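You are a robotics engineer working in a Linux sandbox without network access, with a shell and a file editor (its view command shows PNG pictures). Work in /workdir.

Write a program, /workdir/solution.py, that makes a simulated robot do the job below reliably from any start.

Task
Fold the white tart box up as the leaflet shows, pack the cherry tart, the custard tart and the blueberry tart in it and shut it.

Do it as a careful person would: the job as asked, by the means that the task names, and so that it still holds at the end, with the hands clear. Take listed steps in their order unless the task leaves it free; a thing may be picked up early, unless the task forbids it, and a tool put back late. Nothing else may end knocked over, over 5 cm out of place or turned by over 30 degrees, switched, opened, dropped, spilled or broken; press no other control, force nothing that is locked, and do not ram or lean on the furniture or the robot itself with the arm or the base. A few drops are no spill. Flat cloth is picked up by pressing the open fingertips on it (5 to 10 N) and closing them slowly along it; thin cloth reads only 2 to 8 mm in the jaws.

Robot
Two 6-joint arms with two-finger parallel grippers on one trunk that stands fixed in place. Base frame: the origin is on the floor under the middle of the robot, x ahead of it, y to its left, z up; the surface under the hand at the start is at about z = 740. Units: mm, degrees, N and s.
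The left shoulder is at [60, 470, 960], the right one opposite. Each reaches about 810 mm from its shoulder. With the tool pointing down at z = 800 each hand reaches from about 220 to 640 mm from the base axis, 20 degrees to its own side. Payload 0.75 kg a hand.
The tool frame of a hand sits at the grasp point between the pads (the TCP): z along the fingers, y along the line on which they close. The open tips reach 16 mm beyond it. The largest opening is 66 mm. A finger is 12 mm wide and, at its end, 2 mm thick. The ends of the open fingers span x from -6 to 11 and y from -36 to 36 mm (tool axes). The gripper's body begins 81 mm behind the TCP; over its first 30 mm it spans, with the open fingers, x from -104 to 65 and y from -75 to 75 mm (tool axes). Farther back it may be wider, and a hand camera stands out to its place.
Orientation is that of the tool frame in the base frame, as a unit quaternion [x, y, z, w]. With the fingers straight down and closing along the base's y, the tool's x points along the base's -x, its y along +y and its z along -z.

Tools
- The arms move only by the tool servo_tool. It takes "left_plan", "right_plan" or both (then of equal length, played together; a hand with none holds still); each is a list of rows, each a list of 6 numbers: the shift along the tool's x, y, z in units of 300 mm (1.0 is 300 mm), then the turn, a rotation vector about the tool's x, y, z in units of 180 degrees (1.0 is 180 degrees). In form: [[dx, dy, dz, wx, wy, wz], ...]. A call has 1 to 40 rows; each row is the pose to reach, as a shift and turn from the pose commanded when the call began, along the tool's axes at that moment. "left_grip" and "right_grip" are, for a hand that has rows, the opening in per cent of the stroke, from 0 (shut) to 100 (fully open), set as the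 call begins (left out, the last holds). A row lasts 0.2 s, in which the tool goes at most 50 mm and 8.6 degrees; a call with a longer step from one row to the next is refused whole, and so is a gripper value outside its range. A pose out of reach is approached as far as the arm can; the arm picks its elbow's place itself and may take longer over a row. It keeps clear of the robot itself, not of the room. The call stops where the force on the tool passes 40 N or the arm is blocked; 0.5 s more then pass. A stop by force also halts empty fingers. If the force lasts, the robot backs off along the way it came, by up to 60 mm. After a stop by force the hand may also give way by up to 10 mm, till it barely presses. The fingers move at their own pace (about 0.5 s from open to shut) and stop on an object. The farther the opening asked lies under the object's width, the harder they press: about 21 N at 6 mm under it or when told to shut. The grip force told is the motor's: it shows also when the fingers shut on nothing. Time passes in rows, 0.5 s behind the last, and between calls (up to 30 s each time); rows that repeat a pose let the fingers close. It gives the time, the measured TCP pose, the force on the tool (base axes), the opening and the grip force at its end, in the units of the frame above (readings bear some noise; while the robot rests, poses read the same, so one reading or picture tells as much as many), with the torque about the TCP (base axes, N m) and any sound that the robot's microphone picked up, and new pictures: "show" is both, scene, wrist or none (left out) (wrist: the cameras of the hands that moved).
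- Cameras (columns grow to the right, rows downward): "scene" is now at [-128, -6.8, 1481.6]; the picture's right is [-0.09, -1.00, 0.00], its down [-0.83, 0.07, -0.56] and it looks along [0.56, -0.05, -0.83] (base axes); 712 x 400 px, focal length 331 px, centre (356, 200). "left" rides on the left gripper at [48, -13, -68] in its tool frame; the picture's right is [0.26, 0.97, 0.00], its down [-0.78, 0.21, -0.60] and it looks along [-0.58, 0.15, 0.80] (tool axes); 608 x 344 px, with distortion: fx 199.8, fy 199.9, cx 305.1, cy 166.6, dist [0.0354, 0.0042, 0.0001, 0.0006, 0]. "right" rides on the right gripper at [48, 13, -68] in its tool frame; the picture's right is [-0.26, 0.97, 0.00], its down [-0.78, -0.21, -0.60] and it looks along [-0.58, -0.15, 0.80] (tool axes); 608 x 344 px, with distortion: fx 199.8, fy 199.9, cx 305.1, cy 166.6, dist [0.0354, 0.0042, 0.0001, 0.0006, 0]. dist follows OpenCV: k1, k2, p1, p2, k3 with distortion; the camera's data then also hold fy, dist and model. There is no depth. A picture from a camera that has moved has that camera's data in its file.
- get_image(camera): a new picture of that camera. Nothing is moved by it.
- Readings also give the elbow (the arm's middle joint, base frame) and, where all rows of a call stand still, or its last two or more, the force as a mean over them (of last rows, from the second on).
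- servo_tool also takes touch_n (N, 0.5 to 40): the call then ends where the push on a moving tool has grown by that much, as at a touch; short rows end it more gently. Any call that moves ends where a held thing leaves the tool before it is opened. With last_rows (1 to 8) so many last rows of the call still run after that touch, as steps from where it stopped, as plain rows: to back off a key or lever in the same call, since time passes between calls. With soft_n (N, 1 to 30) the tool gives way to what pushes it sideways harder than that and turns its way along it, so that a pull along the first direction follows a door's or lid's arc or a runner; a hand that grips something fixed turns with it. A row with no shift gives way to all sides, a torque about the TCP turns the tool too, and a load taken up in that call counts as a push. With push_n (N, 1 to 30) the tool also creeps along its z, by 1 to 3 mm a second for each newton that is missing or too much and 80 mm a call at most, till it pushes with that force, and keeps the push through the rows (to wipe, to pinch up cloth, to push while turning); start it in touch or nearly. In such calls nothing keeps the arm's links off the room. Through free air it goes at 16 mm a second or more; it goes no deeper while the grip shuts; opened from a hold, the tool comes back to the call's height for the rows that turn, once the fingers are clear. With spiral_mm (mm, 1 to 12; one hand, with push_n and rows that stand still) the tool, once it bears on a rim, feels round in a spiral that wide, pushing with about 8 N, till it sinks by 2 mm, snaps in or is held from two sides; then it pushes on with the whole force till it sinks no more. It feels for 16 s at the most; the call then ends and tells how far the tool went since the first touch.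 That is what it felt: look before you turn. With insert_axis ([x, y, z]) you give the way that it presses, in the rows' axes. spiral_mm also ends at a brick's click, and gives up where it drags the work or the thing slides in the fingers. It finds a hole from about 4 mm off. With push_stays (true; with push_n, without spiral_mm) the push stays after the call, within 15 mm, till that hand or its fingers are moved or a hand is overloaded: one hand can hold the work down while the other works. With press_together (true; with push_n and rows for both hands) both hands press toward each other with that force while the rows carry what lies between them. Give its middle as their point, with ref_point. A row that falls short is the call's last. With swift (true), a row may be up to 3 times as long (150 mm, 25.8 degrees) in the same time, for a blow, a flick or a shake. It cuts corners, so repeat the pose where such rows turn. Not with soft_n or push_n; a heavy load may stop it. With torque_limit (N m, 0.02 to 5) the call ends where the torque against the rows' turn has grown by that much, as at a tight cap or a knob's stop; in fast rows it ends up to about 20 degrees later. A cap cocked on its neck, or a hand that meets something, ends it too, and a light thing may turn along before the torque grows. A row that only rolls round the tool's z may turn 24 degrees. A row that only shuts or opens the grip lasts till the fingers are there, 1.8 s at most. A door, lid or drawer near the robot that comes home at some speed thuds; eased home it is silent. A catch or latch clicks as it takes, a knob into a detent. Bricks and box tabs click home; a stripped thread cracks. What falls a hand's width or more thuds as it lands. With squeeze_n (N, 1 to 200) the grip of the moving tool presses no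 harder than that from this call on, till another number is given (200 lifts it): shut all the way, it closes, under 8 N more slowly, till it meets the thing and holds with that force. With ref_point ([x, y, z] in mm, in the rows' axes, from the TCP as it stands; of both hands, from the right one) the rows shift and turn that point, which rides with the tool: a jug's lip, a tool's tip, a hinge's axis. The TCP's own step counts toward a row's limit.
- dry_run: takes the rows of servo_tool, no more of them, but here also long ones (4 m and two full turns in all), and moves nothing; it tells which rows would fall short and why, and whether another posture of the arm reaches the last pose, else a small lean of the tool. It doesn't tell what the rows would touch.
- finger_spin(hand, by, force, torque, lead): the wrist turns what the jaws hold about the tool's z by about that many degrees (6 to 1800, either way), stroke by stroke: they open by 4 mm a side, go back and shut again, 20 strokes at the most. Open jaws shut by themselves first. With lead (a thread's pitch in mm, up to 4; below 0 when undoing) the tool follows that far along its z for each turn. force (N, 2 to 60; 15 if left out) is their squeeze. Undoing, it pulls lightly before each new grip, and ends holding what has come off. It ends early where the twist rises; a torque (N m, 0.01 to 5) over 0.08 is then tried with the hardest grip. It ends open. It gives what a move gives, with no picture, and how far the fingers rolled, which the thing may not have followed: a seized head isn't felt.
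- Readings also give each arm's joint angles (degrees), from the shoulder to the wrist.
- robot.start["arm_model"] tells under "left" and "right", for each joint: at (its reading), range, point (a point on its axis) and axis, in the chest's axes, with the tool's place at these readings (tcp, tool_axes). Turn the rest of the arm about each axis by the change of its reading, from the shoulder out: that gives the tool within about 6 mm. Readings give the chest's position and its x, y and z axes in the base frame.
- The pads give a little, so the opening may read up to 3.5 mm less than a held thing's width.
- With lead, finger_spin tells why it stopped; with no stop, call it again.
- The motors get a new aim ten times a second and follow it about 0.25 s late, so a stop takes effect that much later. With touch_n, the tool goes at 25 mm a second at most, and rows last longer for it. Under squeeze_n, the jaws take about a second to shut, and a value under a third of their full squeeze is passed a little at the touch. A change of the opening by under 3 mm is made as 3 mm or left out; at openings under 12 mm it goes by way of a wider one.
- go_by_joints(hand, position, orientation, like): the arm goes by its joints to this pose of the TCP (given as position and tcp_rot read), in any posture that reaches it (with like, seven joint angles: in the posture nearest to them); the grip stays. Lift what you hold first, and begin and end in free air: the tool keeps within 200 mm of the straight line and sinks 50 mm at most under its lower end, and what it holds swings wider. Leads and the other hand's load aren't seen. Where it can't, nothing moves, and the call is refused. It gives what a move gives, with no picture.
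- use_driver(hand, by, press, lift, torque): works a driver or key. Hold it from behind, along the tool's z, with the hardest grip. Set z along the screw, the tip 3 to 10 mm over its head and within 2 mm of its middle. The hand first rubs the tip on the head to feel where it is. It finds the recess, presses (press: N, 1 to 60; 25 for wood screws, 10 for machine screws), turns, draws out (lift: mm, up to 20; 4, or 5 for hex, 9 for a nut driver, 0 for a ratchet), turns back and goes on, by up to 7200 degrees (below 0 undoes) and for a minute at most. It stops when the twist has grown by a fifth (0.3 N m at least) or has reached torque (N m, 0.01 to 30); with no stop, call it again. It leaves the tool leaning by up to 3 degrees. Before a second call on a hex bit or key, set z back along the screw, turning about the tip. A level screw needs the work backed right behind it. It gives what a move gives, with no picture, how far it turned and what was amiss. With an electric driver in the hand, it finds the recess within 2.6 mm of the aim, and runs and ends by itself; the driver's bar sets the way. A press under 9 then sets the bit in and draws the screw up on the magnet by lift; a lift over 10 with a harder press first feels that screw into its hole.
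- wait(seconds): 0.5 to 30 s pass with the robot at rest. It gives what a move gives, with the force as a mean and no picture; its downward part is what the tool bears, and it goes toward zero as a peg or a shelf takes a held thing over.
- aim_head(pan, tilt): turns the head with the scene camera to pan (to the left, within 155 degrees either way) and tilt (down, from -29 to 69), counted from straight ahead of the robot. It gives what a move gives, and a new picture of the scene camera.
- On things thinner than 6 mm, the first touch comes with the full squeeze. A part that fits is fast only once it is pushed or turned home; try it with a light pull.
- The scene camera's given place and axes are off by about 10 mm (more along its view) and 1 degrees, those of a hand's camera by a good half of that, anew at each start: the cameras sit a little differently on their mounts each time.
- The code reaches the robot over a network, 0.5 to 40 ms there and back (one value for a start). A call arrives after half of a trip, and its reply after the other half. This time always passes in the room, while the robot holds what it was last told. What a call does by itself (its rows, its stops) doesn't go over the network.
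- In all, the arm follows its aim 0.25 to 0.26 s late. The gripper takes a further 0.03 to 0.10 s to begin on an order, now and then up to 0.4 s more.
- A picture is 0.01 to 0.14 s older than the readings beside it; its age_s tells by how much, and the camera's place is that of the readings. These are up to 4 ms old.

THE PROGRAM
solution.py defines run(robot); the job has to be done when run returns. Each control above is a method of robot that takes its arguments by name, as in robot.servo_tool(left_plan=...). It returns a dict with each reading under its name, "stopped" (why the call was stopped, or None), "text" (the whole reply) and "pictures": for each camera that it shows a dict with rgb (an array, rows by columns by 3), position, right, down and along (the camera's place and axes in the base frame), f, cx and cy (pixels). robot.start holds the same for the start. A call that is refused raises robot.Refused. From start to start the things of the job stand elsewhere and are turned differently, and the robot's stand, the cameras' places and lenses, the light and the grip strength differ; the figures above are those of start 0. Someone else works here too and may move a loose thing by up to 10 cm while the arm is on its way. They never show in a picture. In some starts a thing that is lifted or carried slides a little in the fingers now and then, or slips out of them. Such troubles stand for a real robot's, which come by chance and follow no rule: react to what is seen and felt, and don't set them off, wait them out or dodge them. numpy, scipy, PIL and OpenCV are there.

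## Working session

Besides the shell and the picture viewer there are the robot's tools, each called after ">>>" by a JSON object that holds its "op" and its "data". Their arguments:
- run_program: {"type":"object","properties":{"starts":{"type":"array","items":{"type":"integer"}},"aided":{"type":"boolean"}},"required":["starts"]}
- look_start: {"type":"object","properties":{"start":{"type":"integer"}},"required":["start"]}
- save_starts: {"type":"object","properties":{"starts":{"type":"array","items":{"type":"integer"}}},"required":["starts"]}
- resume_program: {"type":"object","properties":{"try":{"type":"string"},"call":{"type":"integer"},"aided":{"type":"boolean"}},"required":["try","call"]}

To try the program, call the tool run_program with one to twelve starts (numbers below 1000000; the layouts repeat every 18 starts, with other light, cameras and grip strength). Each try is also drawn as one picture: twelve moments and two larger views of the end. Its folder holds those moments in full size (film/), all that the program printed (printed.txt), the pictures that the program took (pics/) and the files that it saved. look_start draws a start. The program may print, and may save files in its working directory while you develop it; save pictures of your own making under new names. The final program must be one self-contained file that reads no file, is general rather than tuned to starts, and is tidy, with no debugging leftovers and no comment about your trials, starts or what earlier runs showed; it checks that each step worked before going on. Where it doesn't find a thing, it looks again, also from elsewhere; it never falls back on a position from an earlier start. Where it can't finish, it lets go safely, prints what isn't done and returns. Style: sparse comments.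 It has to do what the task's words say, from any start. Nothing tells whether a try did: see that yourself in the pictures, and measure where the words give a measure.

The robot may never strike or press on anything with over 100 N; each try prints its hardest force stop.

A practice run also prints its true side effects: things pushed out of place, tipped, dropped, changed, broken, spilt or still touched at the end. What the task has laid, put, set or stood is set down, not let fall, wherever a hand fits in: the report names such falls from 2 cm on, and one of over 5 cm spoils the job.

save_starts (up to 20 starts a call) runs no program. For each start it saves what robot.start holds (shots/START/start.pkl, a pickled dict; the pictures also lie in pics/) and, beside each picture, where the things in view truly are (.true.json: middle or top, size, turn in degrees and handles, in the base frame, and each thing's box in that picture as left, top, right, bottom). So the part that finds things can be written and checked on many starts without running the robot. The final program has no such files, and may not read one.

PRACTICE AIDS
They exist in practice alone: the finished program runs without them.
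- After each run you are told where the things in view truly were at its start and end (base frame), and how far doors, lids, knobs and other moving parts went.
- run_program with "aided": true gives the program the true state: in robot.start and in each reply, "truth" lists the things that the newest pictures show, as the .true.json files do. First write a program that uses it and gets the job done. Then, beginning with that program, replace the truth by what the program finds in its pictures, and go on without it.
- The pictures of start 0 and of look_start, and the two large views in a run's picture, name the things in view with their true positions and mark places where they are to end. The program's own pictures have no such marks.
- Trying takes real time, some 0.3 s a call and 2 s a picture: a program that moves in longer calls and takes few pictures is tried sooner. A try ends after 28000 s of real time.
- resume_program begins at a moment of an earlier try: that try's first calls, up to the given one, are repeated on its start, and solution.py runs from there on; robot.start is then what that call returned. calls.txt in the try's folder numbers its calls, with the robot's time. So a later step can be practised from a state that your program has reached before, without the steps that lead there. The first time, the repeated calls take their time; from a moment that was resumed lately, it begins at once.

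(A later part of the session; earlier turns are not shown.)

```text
truly, at the start (base frame, mm): white tart box middle [388.0, 39.0, 741.0], turned -6.0 degrees; cherry tart middle [397.0, -339.0, 751.0], turned 87.0 degrees; white tart box inside top [388.0, 41.0, 743.0], turned -6.0 degrees; custard tart middle [274.0, -266.0, 751.0], turned -176.0 degrees; blueberry tart middle [498.0, -368.0, 751.0], turned -64.0 degrees; white tart box left side middle [278.0, 51.0, 741.0], turned to -0.0 degrees (shut 90.0, open 0.0); white tart box back wall middle [400.0, 154.0, 741.0], turned to -0.0 degrees (shut 90.0, open 0.0); white tart box front wall middle [375.0, -76.0, 741.0], turned to -0.0 degrees (shut 90.0, open 0.0); white tart box left back ear middle [290.0, 166.0, 741.0], turned to 0.0 degrees (shut 90.0, open 0.0); white tart box left front ear middle [265.0, -63.0, 741.0], turned to -0.0 degrees (shut 90.0, open 0.0); white tart box right side middle [498.0, 28.0, 741.0], turned to -0.0 degrees (shut 90.0, open 0.0); white tart box wall top middle [372.0, -105.0, 741.0], turned to -0.0 degrees (shut 90.0, open 0.0); white tart box inner wall middle [369.0, -135.0, 741.0], turned to -0.0 degrees (shut 90.0, open 0.0); white tart box right back ear middle [510.0, 142.0, 741.0], turned to 0.0 degrees (shut 90.0, open 0.0); white tart box right front ear middle [485.0, -87.0, 741.0], turned to -0.0 degrees (shut 90.0, open 0.0); white tart box lid middle [412.0, 264.0, 741.0], turned to 0.0 degrees (shut 90.0, open 0.0)
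truly, at the end (base frame, mm): white tart box middle [414.0, 27.0, 742.0], turned 14.0 degrees; cherry tart middle [397.0, -339.0, 751.0], turned 87.0 degrees; white tart box inside top [414.0, 29.0, 743.0], turned 14.0 degrees; custard tart middle [274.0, -266.0, 751.0], turned -176.0 degrees; blueberry tart middle [498.0, -368.0, 751.0], turned -64.0 degrees; white tart box lid flap middle [336.0, 350.0, 742.0], turned to 0.8 degrees (shut 90.0, open 0.0); white tart box lid middle [361.0, 247.0, 742.0], turned to -0.2 degrees (shut 90.0, open 0.0); white tart box left lid wing middle [263.0, 227.0, 742.0], turned to 0.3 degrees (shut 90.0, open 0.0); white tart box right lid wing middle [458.0, 274.0, 742.0], turned to 0.8 degrees (shut 90.0, open 0.0); white tart box back wall middle [387.0, 140.0, 742.0], turned to 0.2 degrees (shut 90.0, open 0.0); white tart box right back ear middle [485.0, 158.0, 768.0], turned to -31.2 degrees (shut 90.0, open 0.0); white tart box left back ear middle [280.0, 113.0, 742.0], turned to 0.7 degrees (shut 90.0, open 0.0); white tart box left front ear middle [333.0, -111.0, 742.0], turned to 1.3 degrees (shut 90.0, open 0.0); white tart box inner wall middle [455.0, -143.0, 742.0], turned to 0.0 degrees (shut 90.0, open 0.0); white tart box wall top middle [448.0, -115.0, 742.0], turned to 0.1 degrees (shut 90.0, open 0.0); white tart box front wall middle [441.0, -85.0, 742.0], turned to 0.6 degrees (shut 90.0, open 0.0)
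truly, parts that move: white tart box left side turns from 90 (shut) to 0 (open) degrees: -0 at the start, -0 to 0.7 on the way, 0.5 at the end; white tart box back wall turns from 90 (shut) to 0 (open) degrees: -0 at the start, -1.3 to 3.1 on the way, 0.2 at the end; white tart box front wall turns from 90 (shut) to 0 (open) degrees: -0 at the start, -0.1 to 0.6 on the way, 0.6 at the end; white tart box left back ear turns from 90 (shut) to 0 (open) degrees: 0 at the start, 0 to 3 on the way, 0.7 at the end; white tart box left front ear turns from 90 (shut) to 0 (open) degrees: -0 at the start, -0 to 1.3 on the way, 1.3 at the end; white tart box right side turns from 90 (shut) to 0 (open) degrees: -0 at the start, -0 to 158.4 on the way, 89.4 at the end; white tart box wall top turns from 90 (shut) to 0 (open) degrees: -0 at the start, -0 to 0.1 on the way, 0.1 at the end; white tart box inner wall turns from 90 (shut) to 0 (open) degrees: -0 at the start, -0 to 0.1 on the way, 0 at the end
6.2  6.4  0.3] sh0.95
  sight rejected right 34
  sight rejected right 46
# 49 (388 39 -96) err [-6.4 -2.7 -0. ] sh0.95
# 52 (388 39 -96) err [-4.5  0.7  0. ] sh0.95
== 53 fold the far side t107
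# 77 (387 38 -96) fs=2 ffe=0 fbe=0 err [-4.4  0.5  0. ] sh0.95
# 103 (380 40 -95) fs=29 ffe=0 fbe=0 err [-3.9  0.5  0.3] sh0.90 SAW fbe=-7/0
# 107 (380 40 -95) err [-3.8  0.4  0.2] sh0.91 SAW fbe=-6/0
  NOTE 122 stopped (left hand): the force on the tool passed its limit at 40 N 
# 129 (375 31 -96) fs=77 ffe=1 fbe=0 err [-4.2  0.3  0.1] sh0.91
# 154 (374 28 -97) fs=81 ffe=-1 fbe=-1 err [-3.3  0.5  0.1] sh0.69 SAW fs=-2/81
# 158 (374 28 -97) err [-4.1  0.5  0.1] sh0.69 SAW fs=-2/81
# 177 (382 24 -98) fs=75 ffe=-1 fbe=-1 err [-3.9  0.7 -0. ] sh0.93
# 202 (380 22 -99) fs=85 ffe=-10 fbe=-10 err [-3.6  0.6  0. ] sh0.74 SAW fs=-6/85 SAW ffe=2/-10 SAW fbe=0/-10
# 206 (380 22 -99) err [-3.7  0.6 -0. ] sh0.73 SAW fs=-7/85 SAW ffe=2/-10 SAW fbe=0/-10
# 225 (392 16 -101) fs=82 ffe=-10 fbe=-10 err [-3.9  0.5  0.1] sh0.82
  slide 229 to (435 0 -76)
  slide 249 to (435 0 -76)
  NOTE 282 stopped in row 5 (left hand): the force on the tool passed its limit at 40 N 
fold the far side: the left hand was stopped (stopped in row 5 (left hand): the force on the tool passed its limit at 40 N (the readings are from after the stop); the commanded pose is now the measured one)
# 286 (414 27 -76) fs=87 ffe=-10 fbe=-31 err [-3.7  0.5  0. ] sh0.88 SAW fbe=-4/-31
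# 289 (414 27 -76) err [-4.1  0.4 -0.1] sh0.67 SAW fs=-8/89 SAW ffe=-50/-31 SAW fbe=-4/-31
  NOTE 291 stopped in row 11 (left hand): the force on the tool passed its limit at 50 N 
fold the far side: the left hand was stopped (stopped in row 11 (left hand): the force on the tool passed its limit at 50 N (the readings are from after the stop); the commanded pose is now the measured one)
# 294 (414 27 -76) fs=89 ffe=-31 fbe=-31 err [-4.2  0.6  0. ] sh0.89 SAW fbe=-53/-31
# 297 (414 27 -76) err [-4.2  0.3 -0.1] sh0.68 SAW fs=-8/89 SAW ffe=1/-31 SAW fbe=-54/-31
  NOTE 299 stopped in row 11 (left hand): the force on the tool passed its limit at 55 N 
fold the far side: the left hand was stopped (stopped in row 11 (left hand): the force on the tool passed its limit at 55 N (the readings are from after the stop); the commanded pose is now the measured one)
# 302 (414 27 -76) fs=89 ffe=-31 fbe=-31 err [-4.2  0.6  0. ] sh0.89 SAW fbe=-53/-31
Not done: fold the box, pack the tarts, shut the box (could not fold the far side).
calls 302 real 494

start 67: the program ran to its end; ended at 1474 s after 921 calls; force stops 0; side effects: none; picture: runs/075_start67/film.png
truly, at the start (base frame, mm): white tart box middle [418.0, 60.0, 741.0], turned 25.0 degrees; cherry tart middle [378.0, -217.0, 751.0], turned -174.0 degrees; white tart box inside top [418.0, 61.0, 743.0], turned 25.0 degrees; custard tart middle [378.0, -317.0, 751.0], turned -165.0 degrees; blueberry tart middle [603.0, -280.0, 751.0], turned 131.0 degrees; white tart box left side middle [318.0, 12.0, 741.0], turned to -0.0 degrees (shut 90.0, open 0.0); white tart box left back ear middle [269.0, 116.0, 741.0], turned to 0.0 degrees (shut 90.0, open 0.0); white tart box back wall middle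 [369.0, 164.0, 741.0], turned to -0.0 degrees (shut 90.0, open 0.0); white tart box left front ear middle [368.0, -92.0, 741.0], turned to -0.0 degrees (shut 90.0, open 0.0); white tart box front wall middle [468.0, -45.0, 741.0], turned to -0.0 degrees (shut 90.0, open 0.0); white tart box wall top middle [481.0, -72.0, 741.0], turned to -0.0 degrees (shut 90.0, open 0.0); white tart box right side middle [518.0, 107.0, 741.0], turned to -0.0 degrees (shut 90.0, open 0.0); white tart box inner wall middle [493.0, -99.0, 741.0], turned to -0.0 degrees (shut 90.0, open 0.0); white tart box right back ear middle [469.0, 211.0, 741.0], turned to 0.0 degrees (shut 90.0, open 0.0); white tart box left lid wing middle [230.0, 224.0, 741.0], turned to 0.0 degrees (shut 90.0, open 0.0); white tart box right front ear middle [567.0, 3.0, 741.0], turned to -0.0 degrees (shut 90.0, open 0.0)
truly, at the end (base frame, mm): white tart box middle [433.0, -26.0, 741.0], turned 6.0 degrees; white tart box wall top middle [442.0, -111.0, 795.0], turned to 80.8 degrees (shut 90.0, open 0.0); white tart box front wall middle [442.0, -115.0, 768.0], turned to 89.5 degrees (shut 90.0, open 0.0); white tart box inner wall middle [442.0, -108.0, 769.0], turned to 98.3 degrees (shut 90.0, open 0.0); white tart box back wall middle [423.0, 64.0, 768.0], turned to 87.7 degrees (shut 90.0, open 0.0); white tart box left side middle [349.0, -35.0, 768.0], turned to 90.0 degrees (shut 90.0, open 0.0)
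truly, parts that move: white tart box left side turns from 90 (shut) to 0 (open) degrees: -0 at the start, -0 to 157.1 on the way, 90 at the end; white tart box left back ear turns from 90 (shut) to 0 (open) degrees: 0 at the start, -66.1 to 149.8 on the way, 90 at the end; white tart box back wall turns from 90 (shut) to 0 (open) degrees: -0 at the start, -0.7 to 90.5 on the way, 87.7 at the end; white tart box left front ear turns from 90 (shut) to 0 (open) degrees: -0 at the start, -66.1 to 150.4 on the way, 89.6 at the end; white tart box front wall turns from 90 (shut) to 0 (open) degrees: -0 at the start, -0 to 90.7 on the way, 89.5 at the end; white tart box wall top turns from 90 (shut) to 0 (open) degrees: -0 at the start, -0.1 to 97.2 on the way, 80.8 at the end; white tart box right side turns from 90 (shut) to 0 (open) degrees: -0 at the start, -0 to 157.4 on the way, 90 at the end; white tart box inner wall turns from 90 (shut) to 0 (open) degrees: -0 at the start, -0 to 109.9 on the way, 98.3 at the end
=97/103
== 499 press the tabs home t909
# 502 (397 -22 -81) err [ 0.4 -2.9 -0.5] sh0.85 SAW top=81/77 SAW inn=98/102
  NOTE 507 heard: click, click
== 512 fold the far back ear t925
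# 536 (396 -22 -81) fbe=87 err [ 0.6 -2.5 -0.4] sh0.83
== 537 fold the near back ear t990
# 552 (396 -22 -81) nbe=87 err [ 0.2 -1.7 -0.5] sh0.77 SAW nbe=81/87
== 559 fold the far wing t1064
# 562 (396 -22 -81) err [ 1.3 -1.  -0.3] sh0.70 SAW nbe=81/87
  NOTE 577 stopped in row 2 (left hand): the held thing left the tool
# 585 (387 -24 -81) fw=26 err [ 1.1 -1.7 -0.2] sh0.71 SAW nbe=82/87
  NOTE 602 stopped in row 6 (left hand): the held thing left the tool
# 615 (385 -25 -80) fw=89 err [ 1.  -2.1 -0.2] sh0.61
== 616 fold the near wing t1167
  slide 619 to (435 -15 -82)
  NOTE 657 stopped in row 2 (left hand): the held thing left the tool
# 665 (436 -16 -83) nw=31 err [-0.  -2.4 -0.6] sh0.92
# 692 (434 -15 -83) nw=92 err [ 0.7 -2.7 -0.4] sh0.73 SAW nw=96/92
== 693 fold the flap t1296
  NOTE 716 stopped in row 2 (left hand): the held thing left the tool
# 724 (436 -20 -83) fla=36 err [ 0.2 -2.3 -0.5] sh0.80 SAW fbe=82/87
# 728 (436 -20 -83) err [ 0.2 -2.2 -0.5] sh0.81 SAW fbe=81/87
# 749 (436 -20 -82) fla=64 err [ 0.4 -2.2 -0.7] sh0.78 SAW fbe=81/87
== 752 raise the back wall t1383
# 755 (436 -20 -83) err [ 0.8 -3.  -0.4] sh0.80 SAW fbe=81/87
# 764 (436 -20 -83) err [ 0.1 -2.5 -0.6] sh0.65 SAW fbe=81/87
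# 774 (437 -20 -83) bac=17 err [ 0.6 -2.  -0.3] sh0.65 SAW fla=60/64 SAW nw=95/90 SAW fbe=81/87
# 778 (437 -20 -83) err [-0.2 -1.5 -0.6] sh0.65 SAW nw=94/90
# 791 (437 -20 -83) bac=38 err [-0.7 -2.6 -0.7] sh0.63 SAW fbe=81/87
== 798 pack t1501
  carry 802 cherry right [ 296. -336.] -> [406.  13.] slants [16, 16]
  carry 826 custard right [ 361. -318.] -> [413. -59.] slants [8, 8]
  carry 850 blueberry right [ 604. -284.] -> [462. -23.] slants [8, 8]
== 870 shut the lid t1614
# 873 (435 -22 -84) err [ 0.3 -3.2 -0.5] sh0.68 SAW fbe=81/87
# 882 (435 -22 -83) err [ 0.3 -3.4 -0.8] sh0.70 SAW fbe=80/87
# 890 (432 -26 -84) lid=57 fla=64 err [ 0.4 -2.6 -0.4] sh0.66
    893 tipped d(-3 -0 0.4) fw=89 l F[-0.  1.  0.] m[-1.  4.  1.] w54/0 r F[-0.  0.  0.] m[ 0. -1.  0.] w40/0
    906 tucked d(-4 1 0.5) fw=89 l F[-1. -0. -1.] m[-0.  2.  1.] w54/0 r F[-2.  1.  1.] m[-2.  1.  1.] w56/0
# 907 (433 -25 -84) lid=85 fla=93 err [ 0.3 -2.3 -0.8] sh0.53
# 921 (432 -26 -84) bac=88 lid=85 fla=85 nw=90 fw=89 err [-0.2 -4.1 -0.5] sh0.87 SAW bac=83/88
The box is folded, packed and shut.
calls 921 real 1745

start 59: the program ran to its end; ended at 751 s after 482 calls; force stops 0; side effects: none; picture: runs/075_start59/film.png
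truly, at the start (base frame, mm): white tart box middle [316.0, 259.0, 741.0], turned 33.0 degrees; cherry tart middle [455.0, -103.0, 751.0], turned -141.0 degrees; white tart box inside top [315.0, 260.0, 743.0], turned 33.0 degrees; custard tart middle [569.0, 186.0, 751.0], turned -167.0 degrees; blueberry tart middle [546.0, 27.0, 751.0], turned 23.0 degrees; white tart box right side middle [408.0, 319.0, 741.0], turned to -0.0 degrees (shut 90.0, open 0.0); leaflet middle [605.0, 429.0, 873.0], turned -46.0 degrees; white tart box right back ear middle [345.0, 415.0, 741.0], turned to 0.0 degrees (shut 90.0, open 0.0); white tart box right front ear middle [471.0, 223.0, 741.0], turned to -0.0 degrees (shut 90.0, open 0.0); white tart box back wall middle [252.0, 356.0, 741.0], turned to -0.0 degrees (shut 90.0, open 0.0); white tart box front wall middle [379.0, 162.0, 741.0], turned to -0.0 degrees (shut 90.0, open 0.0); white tart box wall top middle [395.0, 137.0, 741.0], turned to -0.0 degrees (shut 90.0, open 0.0); white tart box left front ear middle [286.0, 102.0, 741.0], turned to -0.0 degrees (shut 90.0, open 0.0); white tart box inner wall middle [412.0, 112.0, 741.0], turned to -0.0 degrees (shut 90.0, open 0.0); white tart box left side middle [223.0, 198.0, 741.0], turned to -0.0 degrees (shut 90.0, open 0.0); white tart box right lid wing middle [274.0, 506.0, 741.0], turned to 0.0 degrees (shut 90.0, open 0.0)
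truly, at the end (base frame, mm): white tart box middle [416.0, 23.0, 742.0], turned 3.0 degrees; cherry tart middle [582.0, -193.0, 751.0], turned -156.0 degrees; white tart box inside top [416.0, 24.0, 743.0], turned 3.0 degrees; custard tart middle [569.0, 186.0, 751.0], turned -167.0 degrees; blueberry tart middle [549.0, 77.0, 751.0], turned 26.0 degrees; white tart box lid flap middle [400.0, 354.0, 742.0], turned to 0.0 degrees (shut 90.0, open 0.0); white tart box left lid wing middle [305.0, 247.0, 742.0], turned to 0.0 degrees (shut 90.0, open 0.0); white tart box lid middle [405.0, 249.0, 741.0], turned to 0.0 degrees (shut 90.0, open 0.0); leaflet middle [605.0, 429.0, 873.0], turned -46.0 degrees; white tart box right lid wing middle [505.0, 257.0, 742.0], turned to 0.0 degrees (shut 90.0, open 0.0); white tart box left back ear middle [311.0, 127.0, 769.0], turned to -37.3 degrees (shut 90.0, open 0.0); white tart box inner wall middle [424.0, -152.0, 742.0], turned to -0.2 degrees (shut 90.0, open 0.0); white tart box back wall middle [410.0, 138.0, 742.0], turned to -0.0 degrees (shut 90.0, open 0.0); white tart box left front ear middle [321.0, -91.0, 769.0], turned to -37.2 degrees (shut 90.0, open 0.0); white tart box wall top middle [423.0, -123.0, 742.0], turned to 0.5 degrees (shut 90.0, open 0.0); white tart box right back ear middle [513.0, 136.0, 768.0], turned to -39.4 degrees (shut 90.0, open 0.0)
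truly, parts that move: white tart box right side turns from 90 (shut) to 0 (open) degrees: -0 at the start, -0 to 158.9 on the way, 89.3 at the end; white tart box right back ear turns from 90 (shut) to 0 (open) degrees: 0 at the start, -71.8 to 0.3 on the way, -39.4 at the end; white tart box right front ear turns from 90 (shut) to 0 (open) degrees: -0 at the start, -71.8 to 0.3 on the way, -39.4 at the end; white tart box back wall turns from 90 (shut) to 0 (open) degrees: -0 at the start, -0 to 0.2 on the way, -0 at the end; white tart box front wall turns from 90 (shut) to 0 (open) degrees: -0 at the start, -0.1 to 0.2 on the way, -0 at the end; white tart box wall top turns from 90 (shut) to 0 (open) degrees: -0 at the start, -0 to 9 on the way, 0.5 at the end; white tart box left front ear turns from 90 (shut) to 0 (open) degrees: -0 at the start, -68.4 to 0.1 on the way, -37.2 at the end; white tart box inner wall turns from 90 (shut) to 0 (open) degrees: -0 at the start, -0.4 to 9.7 on the way, -0.2 at the end
  sight rejected left 25
# 28 (316 259 -57) err [ 10.6 -10.1  -0.5] sh0.94
# 49 (316 259 -57) err [ 3.8 -5.3 -0.2] sh0.94
# 52 (316 259 -57) err [ 6.6 -0.9  0.1] sh0.94
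  tarts off 53 {'ch': array([ 9., -0.]), 'cu': array([8., 0.]), 'bl': array([8., 0.])}
== 53 fold the far side t102
# 79 (310 257 -57) fs=28 ffe=0 fbe=0 err [ 6.6 -1.1 -0. ] sh0.86
# 107 (308 258 -56) fs=82 ffe=0 fbe=0 err [ 6.9 -1.2  0.1] sh0.91
  carry 113 blueberry left [558.  24.] -> [560.  75.] slants [33, 33]
  tarts off 130 {'ch': array([ 9., -0.]), 'cu': array([8., 0.]), 'bl': array([12., -2.])}
# 151 (309 259 -56) fs=94 ffe=-40 fbe=-40 err [ 7.6 -1.2 -0.1] sh0.79
  tarts off 155 {'ch': array([ 9., -0.]), 'cu': array([8., 0.]), 'bl': array([12., -2.])}
  carry 158 cherry right [ 466. -100.] -> [ 590. -190.] slants [8, 8]
    w 39.5
  tarts off 177 {'cu': array([8., 0.]), 'bl': array([12., -2.]), 'ch': array([8., 3.])}
  slide 177 to (435 20 -82)
# 225 (423 22 -83) err [8.6 1.4 0.5] sh0.85
== 225 fold the near side t412
# 248 (424 23 -83) ns=33 nfe=0 nbe=0 err [9.6 0.5 0.2] sh0.86
# 275 (422 24 -84) ns=86 nfe=-11 nbe=-9 err [8.3 0.6 0.2] sh0.83
# 297 (421 24 -84) ns=94 nfe=-37 nbe=-37 err [8.9 0.3 0.3] sh0.77
== 300 raise the inner wall t542
# 326 (420 24 -85) inn=-0 err [7.7 0.7 0. ] sh0.70
# 352 (419 24 -85) inn=-0 err [7.8 0.8 0.1] sh0.72
# 376 (418 23 -86) inn=-0 err [7.9 0.9 0.2] sh0.74
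# 400 (417 22 -86) inn=-0 err [ 7.9  0.9 -0. ] sh0.74
# 425 (417 22 -87) inn=-0 err [7.8 0.7 0.1] sh0.73
# 451 (417 24 -87) inn=-0 err [ 7.9  1.2 -0. ] sh0.71 SAW inn=4/-0
# 478 (416 23 -87) inn=-0 err [7.6 0.5 0.3] sh0.73
Not done: fold the box, pack the tarts, shut the box (could not raise the inner wall).
calls 482 real 800

start 61: the program ran to its end; ended at 1584 s after 970 calls; force stops 0; side effects: none; picture: runs/075_start61/film.png
truly, at the start (base frame, mm): white tart box middle [409.0, 273.0, 741.0], turned 44.0 degrees; cherry tart middle [339.0, -10.0, 751.0], turned -8.0 degrees; white tart box inside top [408.0, 275.0, 743.0], turned 44.0 degrees; custard tart middle [513.0, -42.0, 751.0], turned 33.0 degrees; blueberry tart middle [605.0, 80.0, 751.0], turned 79.0 degrees; white tart box right side middle [488.0, 351.0, 741.0], turned to -0.0 degrees (shut 90.0, open 0.0); leaflet middle [591.0, 480.0, 873.0], turned -38.0 degrees; white tart box back wall middle [328.0, 356.0, 741.0], turned to -0.0 degrees (shut 90.0, open 0.0); white tart box right back ear middle [408.0, 433.0, 741.0], turned to 0.0 degrees (shut 90.0, open 0.0); white tart box front wall middle [491.0, 191.0, 741.0], turned to -0.0 degrees (shut 90.0, open 0.0); white tart box right front ear middle [569.0, 269.0, 741.0], turned to -0.0 degrees (shut 90.0, open 0.0); white tart box left side middle [330.0, 196.0, 741.0], turned to -0.0 degrees (shut 90.0, open 0.0); white tart box wall top middle [511.0, 169.0, 741.0], turned to -0.0 degrees (shut 90.0, open 0.0); white tart box left front ear middle [411.0, 114.0, 741.0], turned to -0.0 degrees (shut 90.0, open 0.0); white tart box left back ear middle [250.0, 278.0, 741.0], turned to 0.0 degrees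 (shut 90.0, open 0.0); white tart box inner wall middle [532.0, 148.0, 741.0], turned to -0.0 degrees (shut 90.0, open 0.0)
truly, at the end (base frame, mm): white tart box inside top [433.0, -32.0, 743.0], turned 8.0 degrees; leaflet middle [591.0, 480.0, 873.0], turned -38.0 degrees; white tart box wall top middle [445.0, -119.0, 795.0], turned to 81.0 degrees (shut 90.0, open 0.0); white tart box front wall middle [445.0, -123.0, 768.0], turned to 89.5 degrees (shut 90.0, open 0.0); white tart box inner wall middle [444.0, -116.0, 769.0], turned to 98.2 degrees (shut 90.0, open 0.0); white tart box left side middle [350.0, -45.0, 768.0], turned to 89.8 degrees (shut 90.0, open 0.0); white tart box back wall middle [422.0, 55.0, 768.0], turned to 87.7 degrees (shut 90.0, open 0.0)
truly, parts that move: white tart box right side turns from 90 (shut) to 0 (open) degrees: -0 at the start, -0 to 157.2 on the way, 89.8 at the end; white tart box back wall turns from 90 (shut) to 0 (open) degrees: -0 at the start, -0.8 to 90.5 on the way, 87.7 at the end; white tart box right back ear turns from 90 (shut) to 0 (open) degrees: 0 at the start, -66.5 to 150.2 on the way, 90 at the end; white tart box front wall turns from 90 (shut) to 0 (open) degrees: -0 at the start, -0.1 to 90.8 on the way, 89.5 at the end; white tart box right front ear turns from 90 (shut) to 0 (open) degrees: -0 at the start, -66.5 to 150.9 on the way, 89.6 at the end; white tart box left side turns from 90 (shut) to 0 (open) degrees: -0 at the start, -0 to 158.6 on the way, 89.8 at the end; white tart box wall top turns from 90 (shut) to 0 (open) degrees: -0 at the start, -0 to 97.5 on the way, 81 at the end; white tart box left front ear turns from 90 (shut) to 0 (open) degrees: -0 at the start, -70.9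 to 148.9 on the way, 89.6 at the end
eft the tool
# 576 (393 -31 -82) fw=27 err [2.  1.9 0. ] sh0.64
# 604 (392 -32 -82) fw=91 err [2.  1.4 0. ] sh0.67
== 605 fold the near wing t1173
  tarts off 608 {'cu': array([4., 1.]), 'ch': array([2., 2.]), 'bl': array([4., 4.])}
  slide 608 to (435 -15 -82)
# 649 (431 -15 -82) nw=7 err [ 1.6  1.3 -0.1] sh0.88
# 677 (433 -16 -83) nw=40 err [ 1.5  1.6 -0.2] sh0.86
# 702 (432 -15 -84) nw=93 err [ 1.7  1.  -0. ] sh0.70 SAW nw=98/93
== 703 fold the flap t1328
# 728 (432 -19 -83) fla=26 err [ 2.   1.1 -0.2] sh0.88
# 750 (432 -20 -83) fla=33 err [2.6 0.9 0.1] sh0.84
# 774 (432 -20 -83) fla=63 err [2.1 1.3 0.1] sh0.87
== 777 raise the back wall t1437
# 789 (432 -20 -83) err [ 1.7  1.6 -0.2] sh0.75 SAW nw=98/93
# 802 (433 -19 -84) bac=18 err [1.7 1.2 0.5] sh0.73 SAW nw=96/90
  tarts off 810 {'cu': array([4., 1.]), 'ch': array([2., 2.]), 'bl': array([4., 4.])}
  slide 810 to (435 -30 -82)
# 813 (432 -21 -84) err [2.3 1.1 0.1] sh0.80 SAW nw=95/90
# 821 (435 -32 -82) err [2.2 0.5 0.2] sh0.79 SAW nw=95/90
# 848 (435 -31 -82) bac=38 err [ 0.3  2.5 -0.2] sh0.75 SAW nw=95/90
== 855 pack t1605
  tarts off 856 {'cu': array([4., 1.]), 'ch': array([2., 2.]), 'bl': array([4., 4.])}
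  carry 859 cherry right [ 543. -256.] -> [405.   5.] slants [8, 8]
# 877 (435 -32 -82) err [ 0.8  1.1 -0. ] sh0.83 SAW nw=95/90
  tarts off 878 {'cu': array([4., 1.]), 'bl': array([4., 4.]), 'ch': array([2., 0.])}
  carry 881 custard right [ 590. -187.] -> [414. -66.] slants [8, 8]
# 898 (434 -32 -82) err [ 0.6  0.8 -0.3] sh0.80 SAW nw=95/90
  tarts off 899 {'bl': array([4., 4.]), 'ch': array([ 2., -0.]), 'cu': array([1., 4.])}
  carry 902 blueberry left [630. 234.] -> [462. -28.] slants [33, 33]
# 922 (434 -32 -82) err [ 0.9  0.6 -0.3] sh0.81 SAW nw=95/90
  tarts off 923 {'ch': array([ 2., -1.]), 'cu': array([1., 4.]), 'bl': array([6., 3.])}
== 923 shut the lid t1717
# 926 (434 -32 -82) err [ 1.8  0.8 -0.2] sh0.72 SAW nw=95/90
# 933 (434 -32 -82) err [ 1.4  0.4 -0.2] sh0.61 SAW nw=95/90
# 941 (434 -34 -83) lid=52 fla=62 err [1.5 1.9 0.3] sh0.66 SAW nw=95/90
    944 tipped d(2 -2 -0.3) nw=90 fw=91 l F[-1.  1.  1.] m[-2.  5.  4.] w54/0 r F[ 0. -1. -1.] m[ 1. -1. -2.] w40/0
    955 tucked d(1 -1 0.0) fla=94 nw=90 fw=91 l F[-0.  0.  1.] m[1. 1. 5.] w54/0 r F[-2.  3.  1.] m[-0.  1.  1.] w56/0
# 956 (434 -33 -82) lid=84 fla=94 err [1.9 0.8 0.3] sh0.52 SAW nw=95/90
# 970 (433 -34 -83) bac=88 lid=84 fla=85 nw=90 fw=91 err [ 1.7  0.5 -0.3] sh0.79
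The box is folded, packed and shut.
calls 970 real 1845

start 65: the program ran to its end; ended at 1522 s after 930 calls; force stops 0; side effects: none; picture: runs/075_start65/film.png
truly, at the start (base frame, mm): white tart box middle [302.0, 188.0, 741.0], turned 64.0 degrees; cherry tart middle [466.0, -59.0, 751.0], turned -46.0 degrees; white tart box inside top [300.0, 189.0, 743.0], turned 64.0 degrees; custard tart middle [563.0, -215.0, 751.0], turned -103.0 degrees; blueberry tart middle [591.0, 178.0, 751.0], turned -136.0 degrees; white tart box front wall middle [406.0, 138.0, 741.0], turned to -0.0 degrees (shut 90.0, open 0.0); white tart box right side middle [350.0, 288.0, 741.0], turned to -0.0 degrees (shut 90.0, open 0.0); white tart box right front ear middle [454.0, 237.0, 741.0], turned to -0.0 degrees (shut 90.0, open 0.0); white tart box wall top middle [433.0, 125.0, 741.0], turned to -0.0 degrees (shut 90.0, open 0.0); white tart box left front ear middle [357.0, 39.0, 741.0], turned to -0.0 degrees (shut 90.0, open 0.0); white tart box inner wall middle [460.0, 112.0, 741.0], turned to -0.0 degrees (shut 90.0, open 0.0); white tart box left side middle [254.0, 88.0, 741.0], turned to -0.0 degrees (shut 90.0, open 0.0); white tart box back wall middle [198.0, 238.0, 741.0], turned to -0.0 degrees (shut 90.0, open 0.0); white tart box right back ear middle [246.0, 338.0, 741.0], turned to 0.0 degrees (shut 90.0, open 0.0); leaflet middle [630.0, 384.0, 873.0], turned -44.0 degrees
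truly, at the end (base frame, mm): leaflet middle [630.0, 384.0, 873.0], turned -44.0 degrees; white tart box wall top middle [451.0, -119.0, 795.0], turned to 82.0 degrees (shut 90.0, open 0.0); white tart box front wall middle [452.0, -122.0, 768.0], turned to 89.5 degrees (shut 90.0, open 0.0); white tart box inner wall middle [451.0, -115.0, 769.0], turned to 97.1 degrees (shut 90.0, open 0.0); white tart box left side middle [350.0, -54.0, 768.0], turned to 90.4 degrees (shut 90.0, open 0.0); white tart box back wall middle [411.0, 53.0, 768.0], turned to 87.8 degrees (shut 90.0, open 0.0)
truly, parts that move: white tart box front wall turns from 90 (shut) to 0 (open) degrees: -0 at the start, -0.1 to 90.9 on the way, 89.5 at the end; white tart box right side turns from 90 (shut) to 0 (open) degrees: -0 at the start, -0 to 157.1 on the way, 89.6 at the end; white tart box right front ear turns from 90 (shut) to 0 (open) degrees: -0 at the start, -66 to 150.1 on the way, 89.6 at the end; white tart box wall top turns from 90 (shut) to 0 (open) degrees: -0 at the start, -0 to 97.1 on the way, 82 at the end; white tart box left front ear turns from 90 (shut) to 0 (open) degrees: -0 at the start, -68.8 to 149.8 on the way, 90 at the end; white tart box inner wall turns from 90 (shut) to 0 (open) degrees: -0 at the start, -0.1 to 109.1 on the way, 97.1 at the end; white tart box left side turns from 90 (shut) to 0 (open) degrees: -0 at the start, -0 to 158 on the way, 90.4 at the end; white tart box back wall turns from 90 (shut) to 0 (open) degrees: -0 at the start, -1 to 90.5 on the way, 87.8 at the end
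r t622
  slide 360 to (395 -30 -82)
# 395 (395 -32 -82) ffe=87 err [1.5 0.8 0.1] sh0.77
== 396 fold the near front ear t710
# 408 (395 -33 -82) nfe=87 err [ 0.9  0.7 -0.1] sh0.70
== 414 lock the front wall t774
  NOTE 445 stopped in row 5 (right hand): the held thing left the tool
  NOTE 452 stopped in row 3 (right hand): the held thing left the tool
  NOTE 455 stopped in row 4 (right hand): the held thing left the tool
# 468 (396 -30 -82) fro=90 top=80 inn=99 ns=90 nfe=90 fs=90 ffe=90 err [ 0.7  0.9 -0.1] sh0.79
== 474 press the tabs home t915
  NOTE 483 heard: click, click
== 488 fold the far back ear t930
# 511 (398 -28 -83) fbe=87 err [2.4 1.2 0.1] sh0.80
== 512 fold the near back ear t997
# 526 (399 -27 -83) nbe=86 err [ 0.7  0.6 -0.3] sh0.70
== 533 fold the far wing t1067
  NOTE 550 stopped in row 6 (left hand): the held thing left the tool
# 561 (392 -26 -83) fw=23 err [1.5 0.6 0.3] sh0.65
# 588 (391 -26 -83) fw=53 err [1.6 1.  0.1] sh0.66
# 611 (390 -25 -83) fw=94 err [1.8 0.7 0.2] sh0.61
== 612 fold the near wing t1208
  slide 615 to (435 -15 -82)
# 660 (431 -16 -83) nw=30 err [ 0.7  0.9 -0.1] sh0.85
# 687 (429 -15 -83) nw=92 err [ 1.   0.1 -0. ] sh0.66 SAW nw=97/92
== 688 fold the flap t1335
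# 715 (429 -22 -83) fla=34 err [1.2 0.7 0.1] sh0.85
# 739 (429 -22 -82) fla=62 err [ 1.1  0.8 -0. ] sh0.85
== 742 raise the back wall t1413
  slide 743 to (435 -30 -76)
# 787 (433 -30 -76) bac=16 err [1.5 0.3 0.2] sh0.72
# 804 (434 -30 -76) bac=38 err [0.7 2.  0.3] sh0.67
== 811 pack t1572
  carry 815 cherry left [561.  82.] -> [400.   3.] slants [16, 16]
# 835 (433 -31 -77) err [ 1.   0.2 -0.1] sh0.82
  carry 839 custard right [ 583. -222.] -> [416. -68.] slants [8, 8]
# 858 (433 -31 -77) err [ 1.1  0.2 -0.3] sh0.80 SAW nw=94/90
  carry 862 blueberry left [594. 180.] -> [461. -25.] slants [16, 16]
# 882 (433 -31 -77) err [ 1.1  0.1 -0.3] sh0.80 SAW nw=95/90
== 883 shut the lid t1691
# 893 (433 -31 -77) err [ 0.9  0.2 -0.1] sh0.63 SAW nw=95/90
# 901 (432 -34 -77) lid=55 fla=62 err [1.  1.1 0. ] sh0.65 SAW nw=95/90
    904 tipped d(1 -1 0.0) nw=90 fw=93 l F[-1. -0.  1.] m[-1.  2.  1.] w54/0 r F[-1.  0. -1.] m[1. 0. 0.] w40/0
    915 tucked d(1 -1 0.0) nw=90 fw=93 l F[-0.  1. -1.] m[ 1. -1.  3.] w54/0 r F[-1.  1.  0.] m[-2.  0.  2.] w56/0
# 916 (432 -33 -76) lid=85 fla=93 err [ 1.   0.3 -0. ] sh0.52 SAW nw=95/90
# 930 (432 -35 -77) bac=88 lid=85 fla=85 nw=90 fw=93 err [ 2.2 -0.6 -0.1] sh0.81 SAW bac=82/88
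The box is folded, packed and shut.
calls 930 real 1819

start 66: the program ran to its end; ended at 1504 s after 899 calls; force stops 1, the hardest at 40 N; side effects: none; picture: runs/075_start66/film.png
truly, at the start (base frame, mm): white tart box middle [417.0, -8.0, 741.0], turned -3.0 degrees; cherry tart middle [585.0, -252.0, 751.0], turned 57.0 degrees; white tart box inside top [417.0, -6.0, 743.0], turned -3.0 degrees; custard tart middle [325.0, -323.0, 751.0], turned -54.0 degrees; blueberry tart middle [498.0, -298.0, 751.0], turned -8.0 degrees; white tart box left side middle [307.0, -2.0, 741.0], turned to -0.0 degrees (shut 90.0, open 0.0); white tart box left front ear middle [301.0, -117.0, 741.0], turned to -0.0 degrees (shut 90.0, open 0.0); white tart box left back ear middle [313.0, 113.0, 741.0], turned to 0.0 degrees (shut 90.0, open 0.0); white tart box front wall middle [412.0, -123.0, 741.0], turned to -0.0 degrees (shut 90.0, open 0.0); white tart box back wall middle [423.0, 108.0, 741.0], turned to -0.0 degrees (shut 90.0, open 0.0); white tart box wall top middle [410.0, -153.0, 741.0], turned to -0.0 degrees (shut 90.0, open 0.0); white tart box inner wall middle [409.0, -182.0, 741.0], turned to -0.0 degrees (shut 90.0, open 0.0); white tart box right side middle [528.0, -13.0, 741.0], turned to -0.0 degrees (shut 90.0, open 0.0); white tart box left lid wing middle [329.0, 227.0, 741.0], turned to 0.0 degrees (shut 90.0, open 0.0); white tart box right front ear middle [522.0, -128.0, 741.0], turned to -0.0 degrees (shut 90.0, open 0.0); white tart box right back ear middle [533.0, 102.0, 741.0], turned to 0.0 degrees (shut 90.0, open 0.0)
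truly, at the end (base frame, mm): white tart box wall top middle [451.0, -110.0, 795.0], turned to 80.8 degrees (shut 90.0, open 0.0); white tart box front wall middle [452.0, -113.0, 768.0], turned to 89.5 degrees (shut 90.0, open 0.0); white tart box inner wall middle [450.0, -106.0, 769.0], turned to 98.4 degrees (shut 90.0, open 0.0); white tart box back wall middle [414.0, 62.0, 768.0], turned to 87.8 degrees (shut 90.0, open 0.0); white tart box left side middle [351.0, -44.0, 768.0], turned to 90.5 degrees (shut 90.0, open 0.0)
truly, parts that move: white tart box left side turns from 90 (shut) to 0 (open) degrees: -0 at the start, -0 to 158.5 on the way, 90.5 at the end; white tart box left front ear turns from 90 (shut) to 0 (open) degrees: -0 at the start, -70.6 to 149.2 on the way, 89.6 at the end; white tart box left back ear turns from 90 (shut) to 0 (open) degrees: 0 at the start, -70.6 to 157.8 on the way, 93.2 at the end; white tart box front wall turns from 90 (shut) to 0 (open) degrees: -0 at the start, -0.1 to 90.5 on the way, 89.5 at the end; white tart box back wall turns from 90 (shut) to 0 (open) degrees: -0 at the start, -0.3 to 90.5 on the way, 87.8 at the end; white tart box wall top turns from 90 (shut) to 0 (open) degrees: -0 at the start, -0.3 to 97.6 on the way, 80.8 at the end; white tart box inner wall turns from 90 (shut) to 0 (open) degrees: -0 at the start, -0.1 to 109.3 on the way, 98.4 at the end; white tart box right side turns from 90 (shut) to 0 (open) degrees: -0 at the start, -0 to 157.6 on the way, 90.5 at the end
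fro=90 top=80 inn=99 ns=90 nfe=90 fs=90 ffe=90 err [3.5 4.1 0.4] sh0.87
== 483 fold the far back ear t913
  tarts off 484 {'cu': array([6., 4.]), 'bl': array([6., 4.]), 'ch': array([5., 7.])}
  slide 484 to (435 -15 -76)
# 521 (433 -19 -77) fbe=87 err [3.4 4.8 0.6] sh0.89
== 522 fold the near back ear t1006
# 534 (434 -19 -77) nbe=86 err [3.9 4.9 0.3] sh0.77 SAW nbe=0/86
# 538 (434 -19 -77) err [5.3 4.7 0.5] sh0.89 SAW nbe=0/86
# 547 (434 -19 -77) nbe=94 err [3.5 5.  0.3] sh0.85
== 554 fold the far wing t1124
# 580 (433 -19 -77) fw=9 err [3.4 5.5 0.4] sh0.73
# 606 (433 -19 -77) fw=42 err [3.1 5.  0.4] sh0.73
# 631 (433 -19 -77) fw=94 err [3.6 5.  0.5] sh0.78 SAW fw=88/94
== 632 fold the near wing t1261
  NOTE 652 stopped in row 4 (left hand): the force on the tool passed its limit at 40 N 
fold the near wing: the left hand was stopped (stopped in row 4 (left hand): the force on the tool passed its limit at 40 N (the readings are from after the stop); the commanded pose is now the measured one)
# 656 (432 -20 -78) nw=24 err [3.5 4.7 0.7] sh0.93
# 683 (430 -19 -78) nw=90 err [3.1 4.5 0.6] sh0.78
== 684 fold the flap t1342
# 711 (432 -24 -78) fla=32 err [3.4 4.1 0.7] sh0.92
# 736 (432 -24 -77) fla=63 err [3.4 4.3 0.5] sh0.93
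== 739 raise the back wall t1424
# 760 (433 -24 -77) bac=17 err [3.1 4.2 0.3] sh0.82
# 777 (433 -24 -78) bac=38 err [2.8 5.8 0.4] sh0.82
== 784 pack t1545
  tarts off 785 {'cu': array([6., 4.]), 'bl': array([6., 4.]), 'ch': array([5., 7.])}
  carry 788 cherry right [ 592. -245.] -> [402.  13.] slants [16, 16]
  tarts off 809 {'cu': array([6., 4.]), 'bl': array([6., 4.]), 'ch': array([2., 7.])}
  carry 812 custard right [ 332. -319.] -> [417. -57.] slants [8, 8]
  tarts off 830 {'bl': array([6., 4.]), 'ch': array([2., 7.]), 'cu': array([3., 3.])}
  carry 833 blueberry right [ 504. -292.] -> [463. -14.] slants [8, 8]
  tarts off 853 {'ch': array([2., 7.]), 'cu': array([3., 3.]), 'bl': array([3., 5.])}
== 853 shut the lid t1657
# 871 (433 -25 -78) lid=56 fla=63 err [3.1 4.4 0.5] sh0.68
    874 tipped d(4 -4 -0.5) fla=63 nw=89 nbe=93 fw=94 l F[0. 1. 0.] m[-1.  5.  2.] w54/0 r F[ 1. -1. -0.] m[ 0. -1.  0.] w40/0
    884 tucked d(4 -4 -0.5) fla=94 nw=89 nbe=93 fw=94 l F[-1.  0. -1.] m[-1.  4.  2.] w54/0 r F[-1.  2. -1.] m[-3.  0.  2.] w56/0
# 885 (433 -25 -78) lid=84 fla=94 err [4.2 4.3 0.8] sh0.60
# 899 (433 -26 -78) bac=88 lid=84 fla=85 nw=89 fw=94 err [3.1 4.  0.2] sh0.92 SAW bac=83/88
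The box is folded, packed and shut.
calls 899 real 1786
```

```bash
cd /workdir; ls; wc -l src/*
```

```text
__pycache__
old
pics
runs
shots
solution.py
src
start0
work
   407 src/a_base.py
    91 src/b_box.py
   398 src/c_see.py
   325 src/d_plan.py
    40 src/dev.py
   811 src/e_job.py
     4 src/f_run.py
     1 src/s.py
    83 src/x1.py
  2160 total
```

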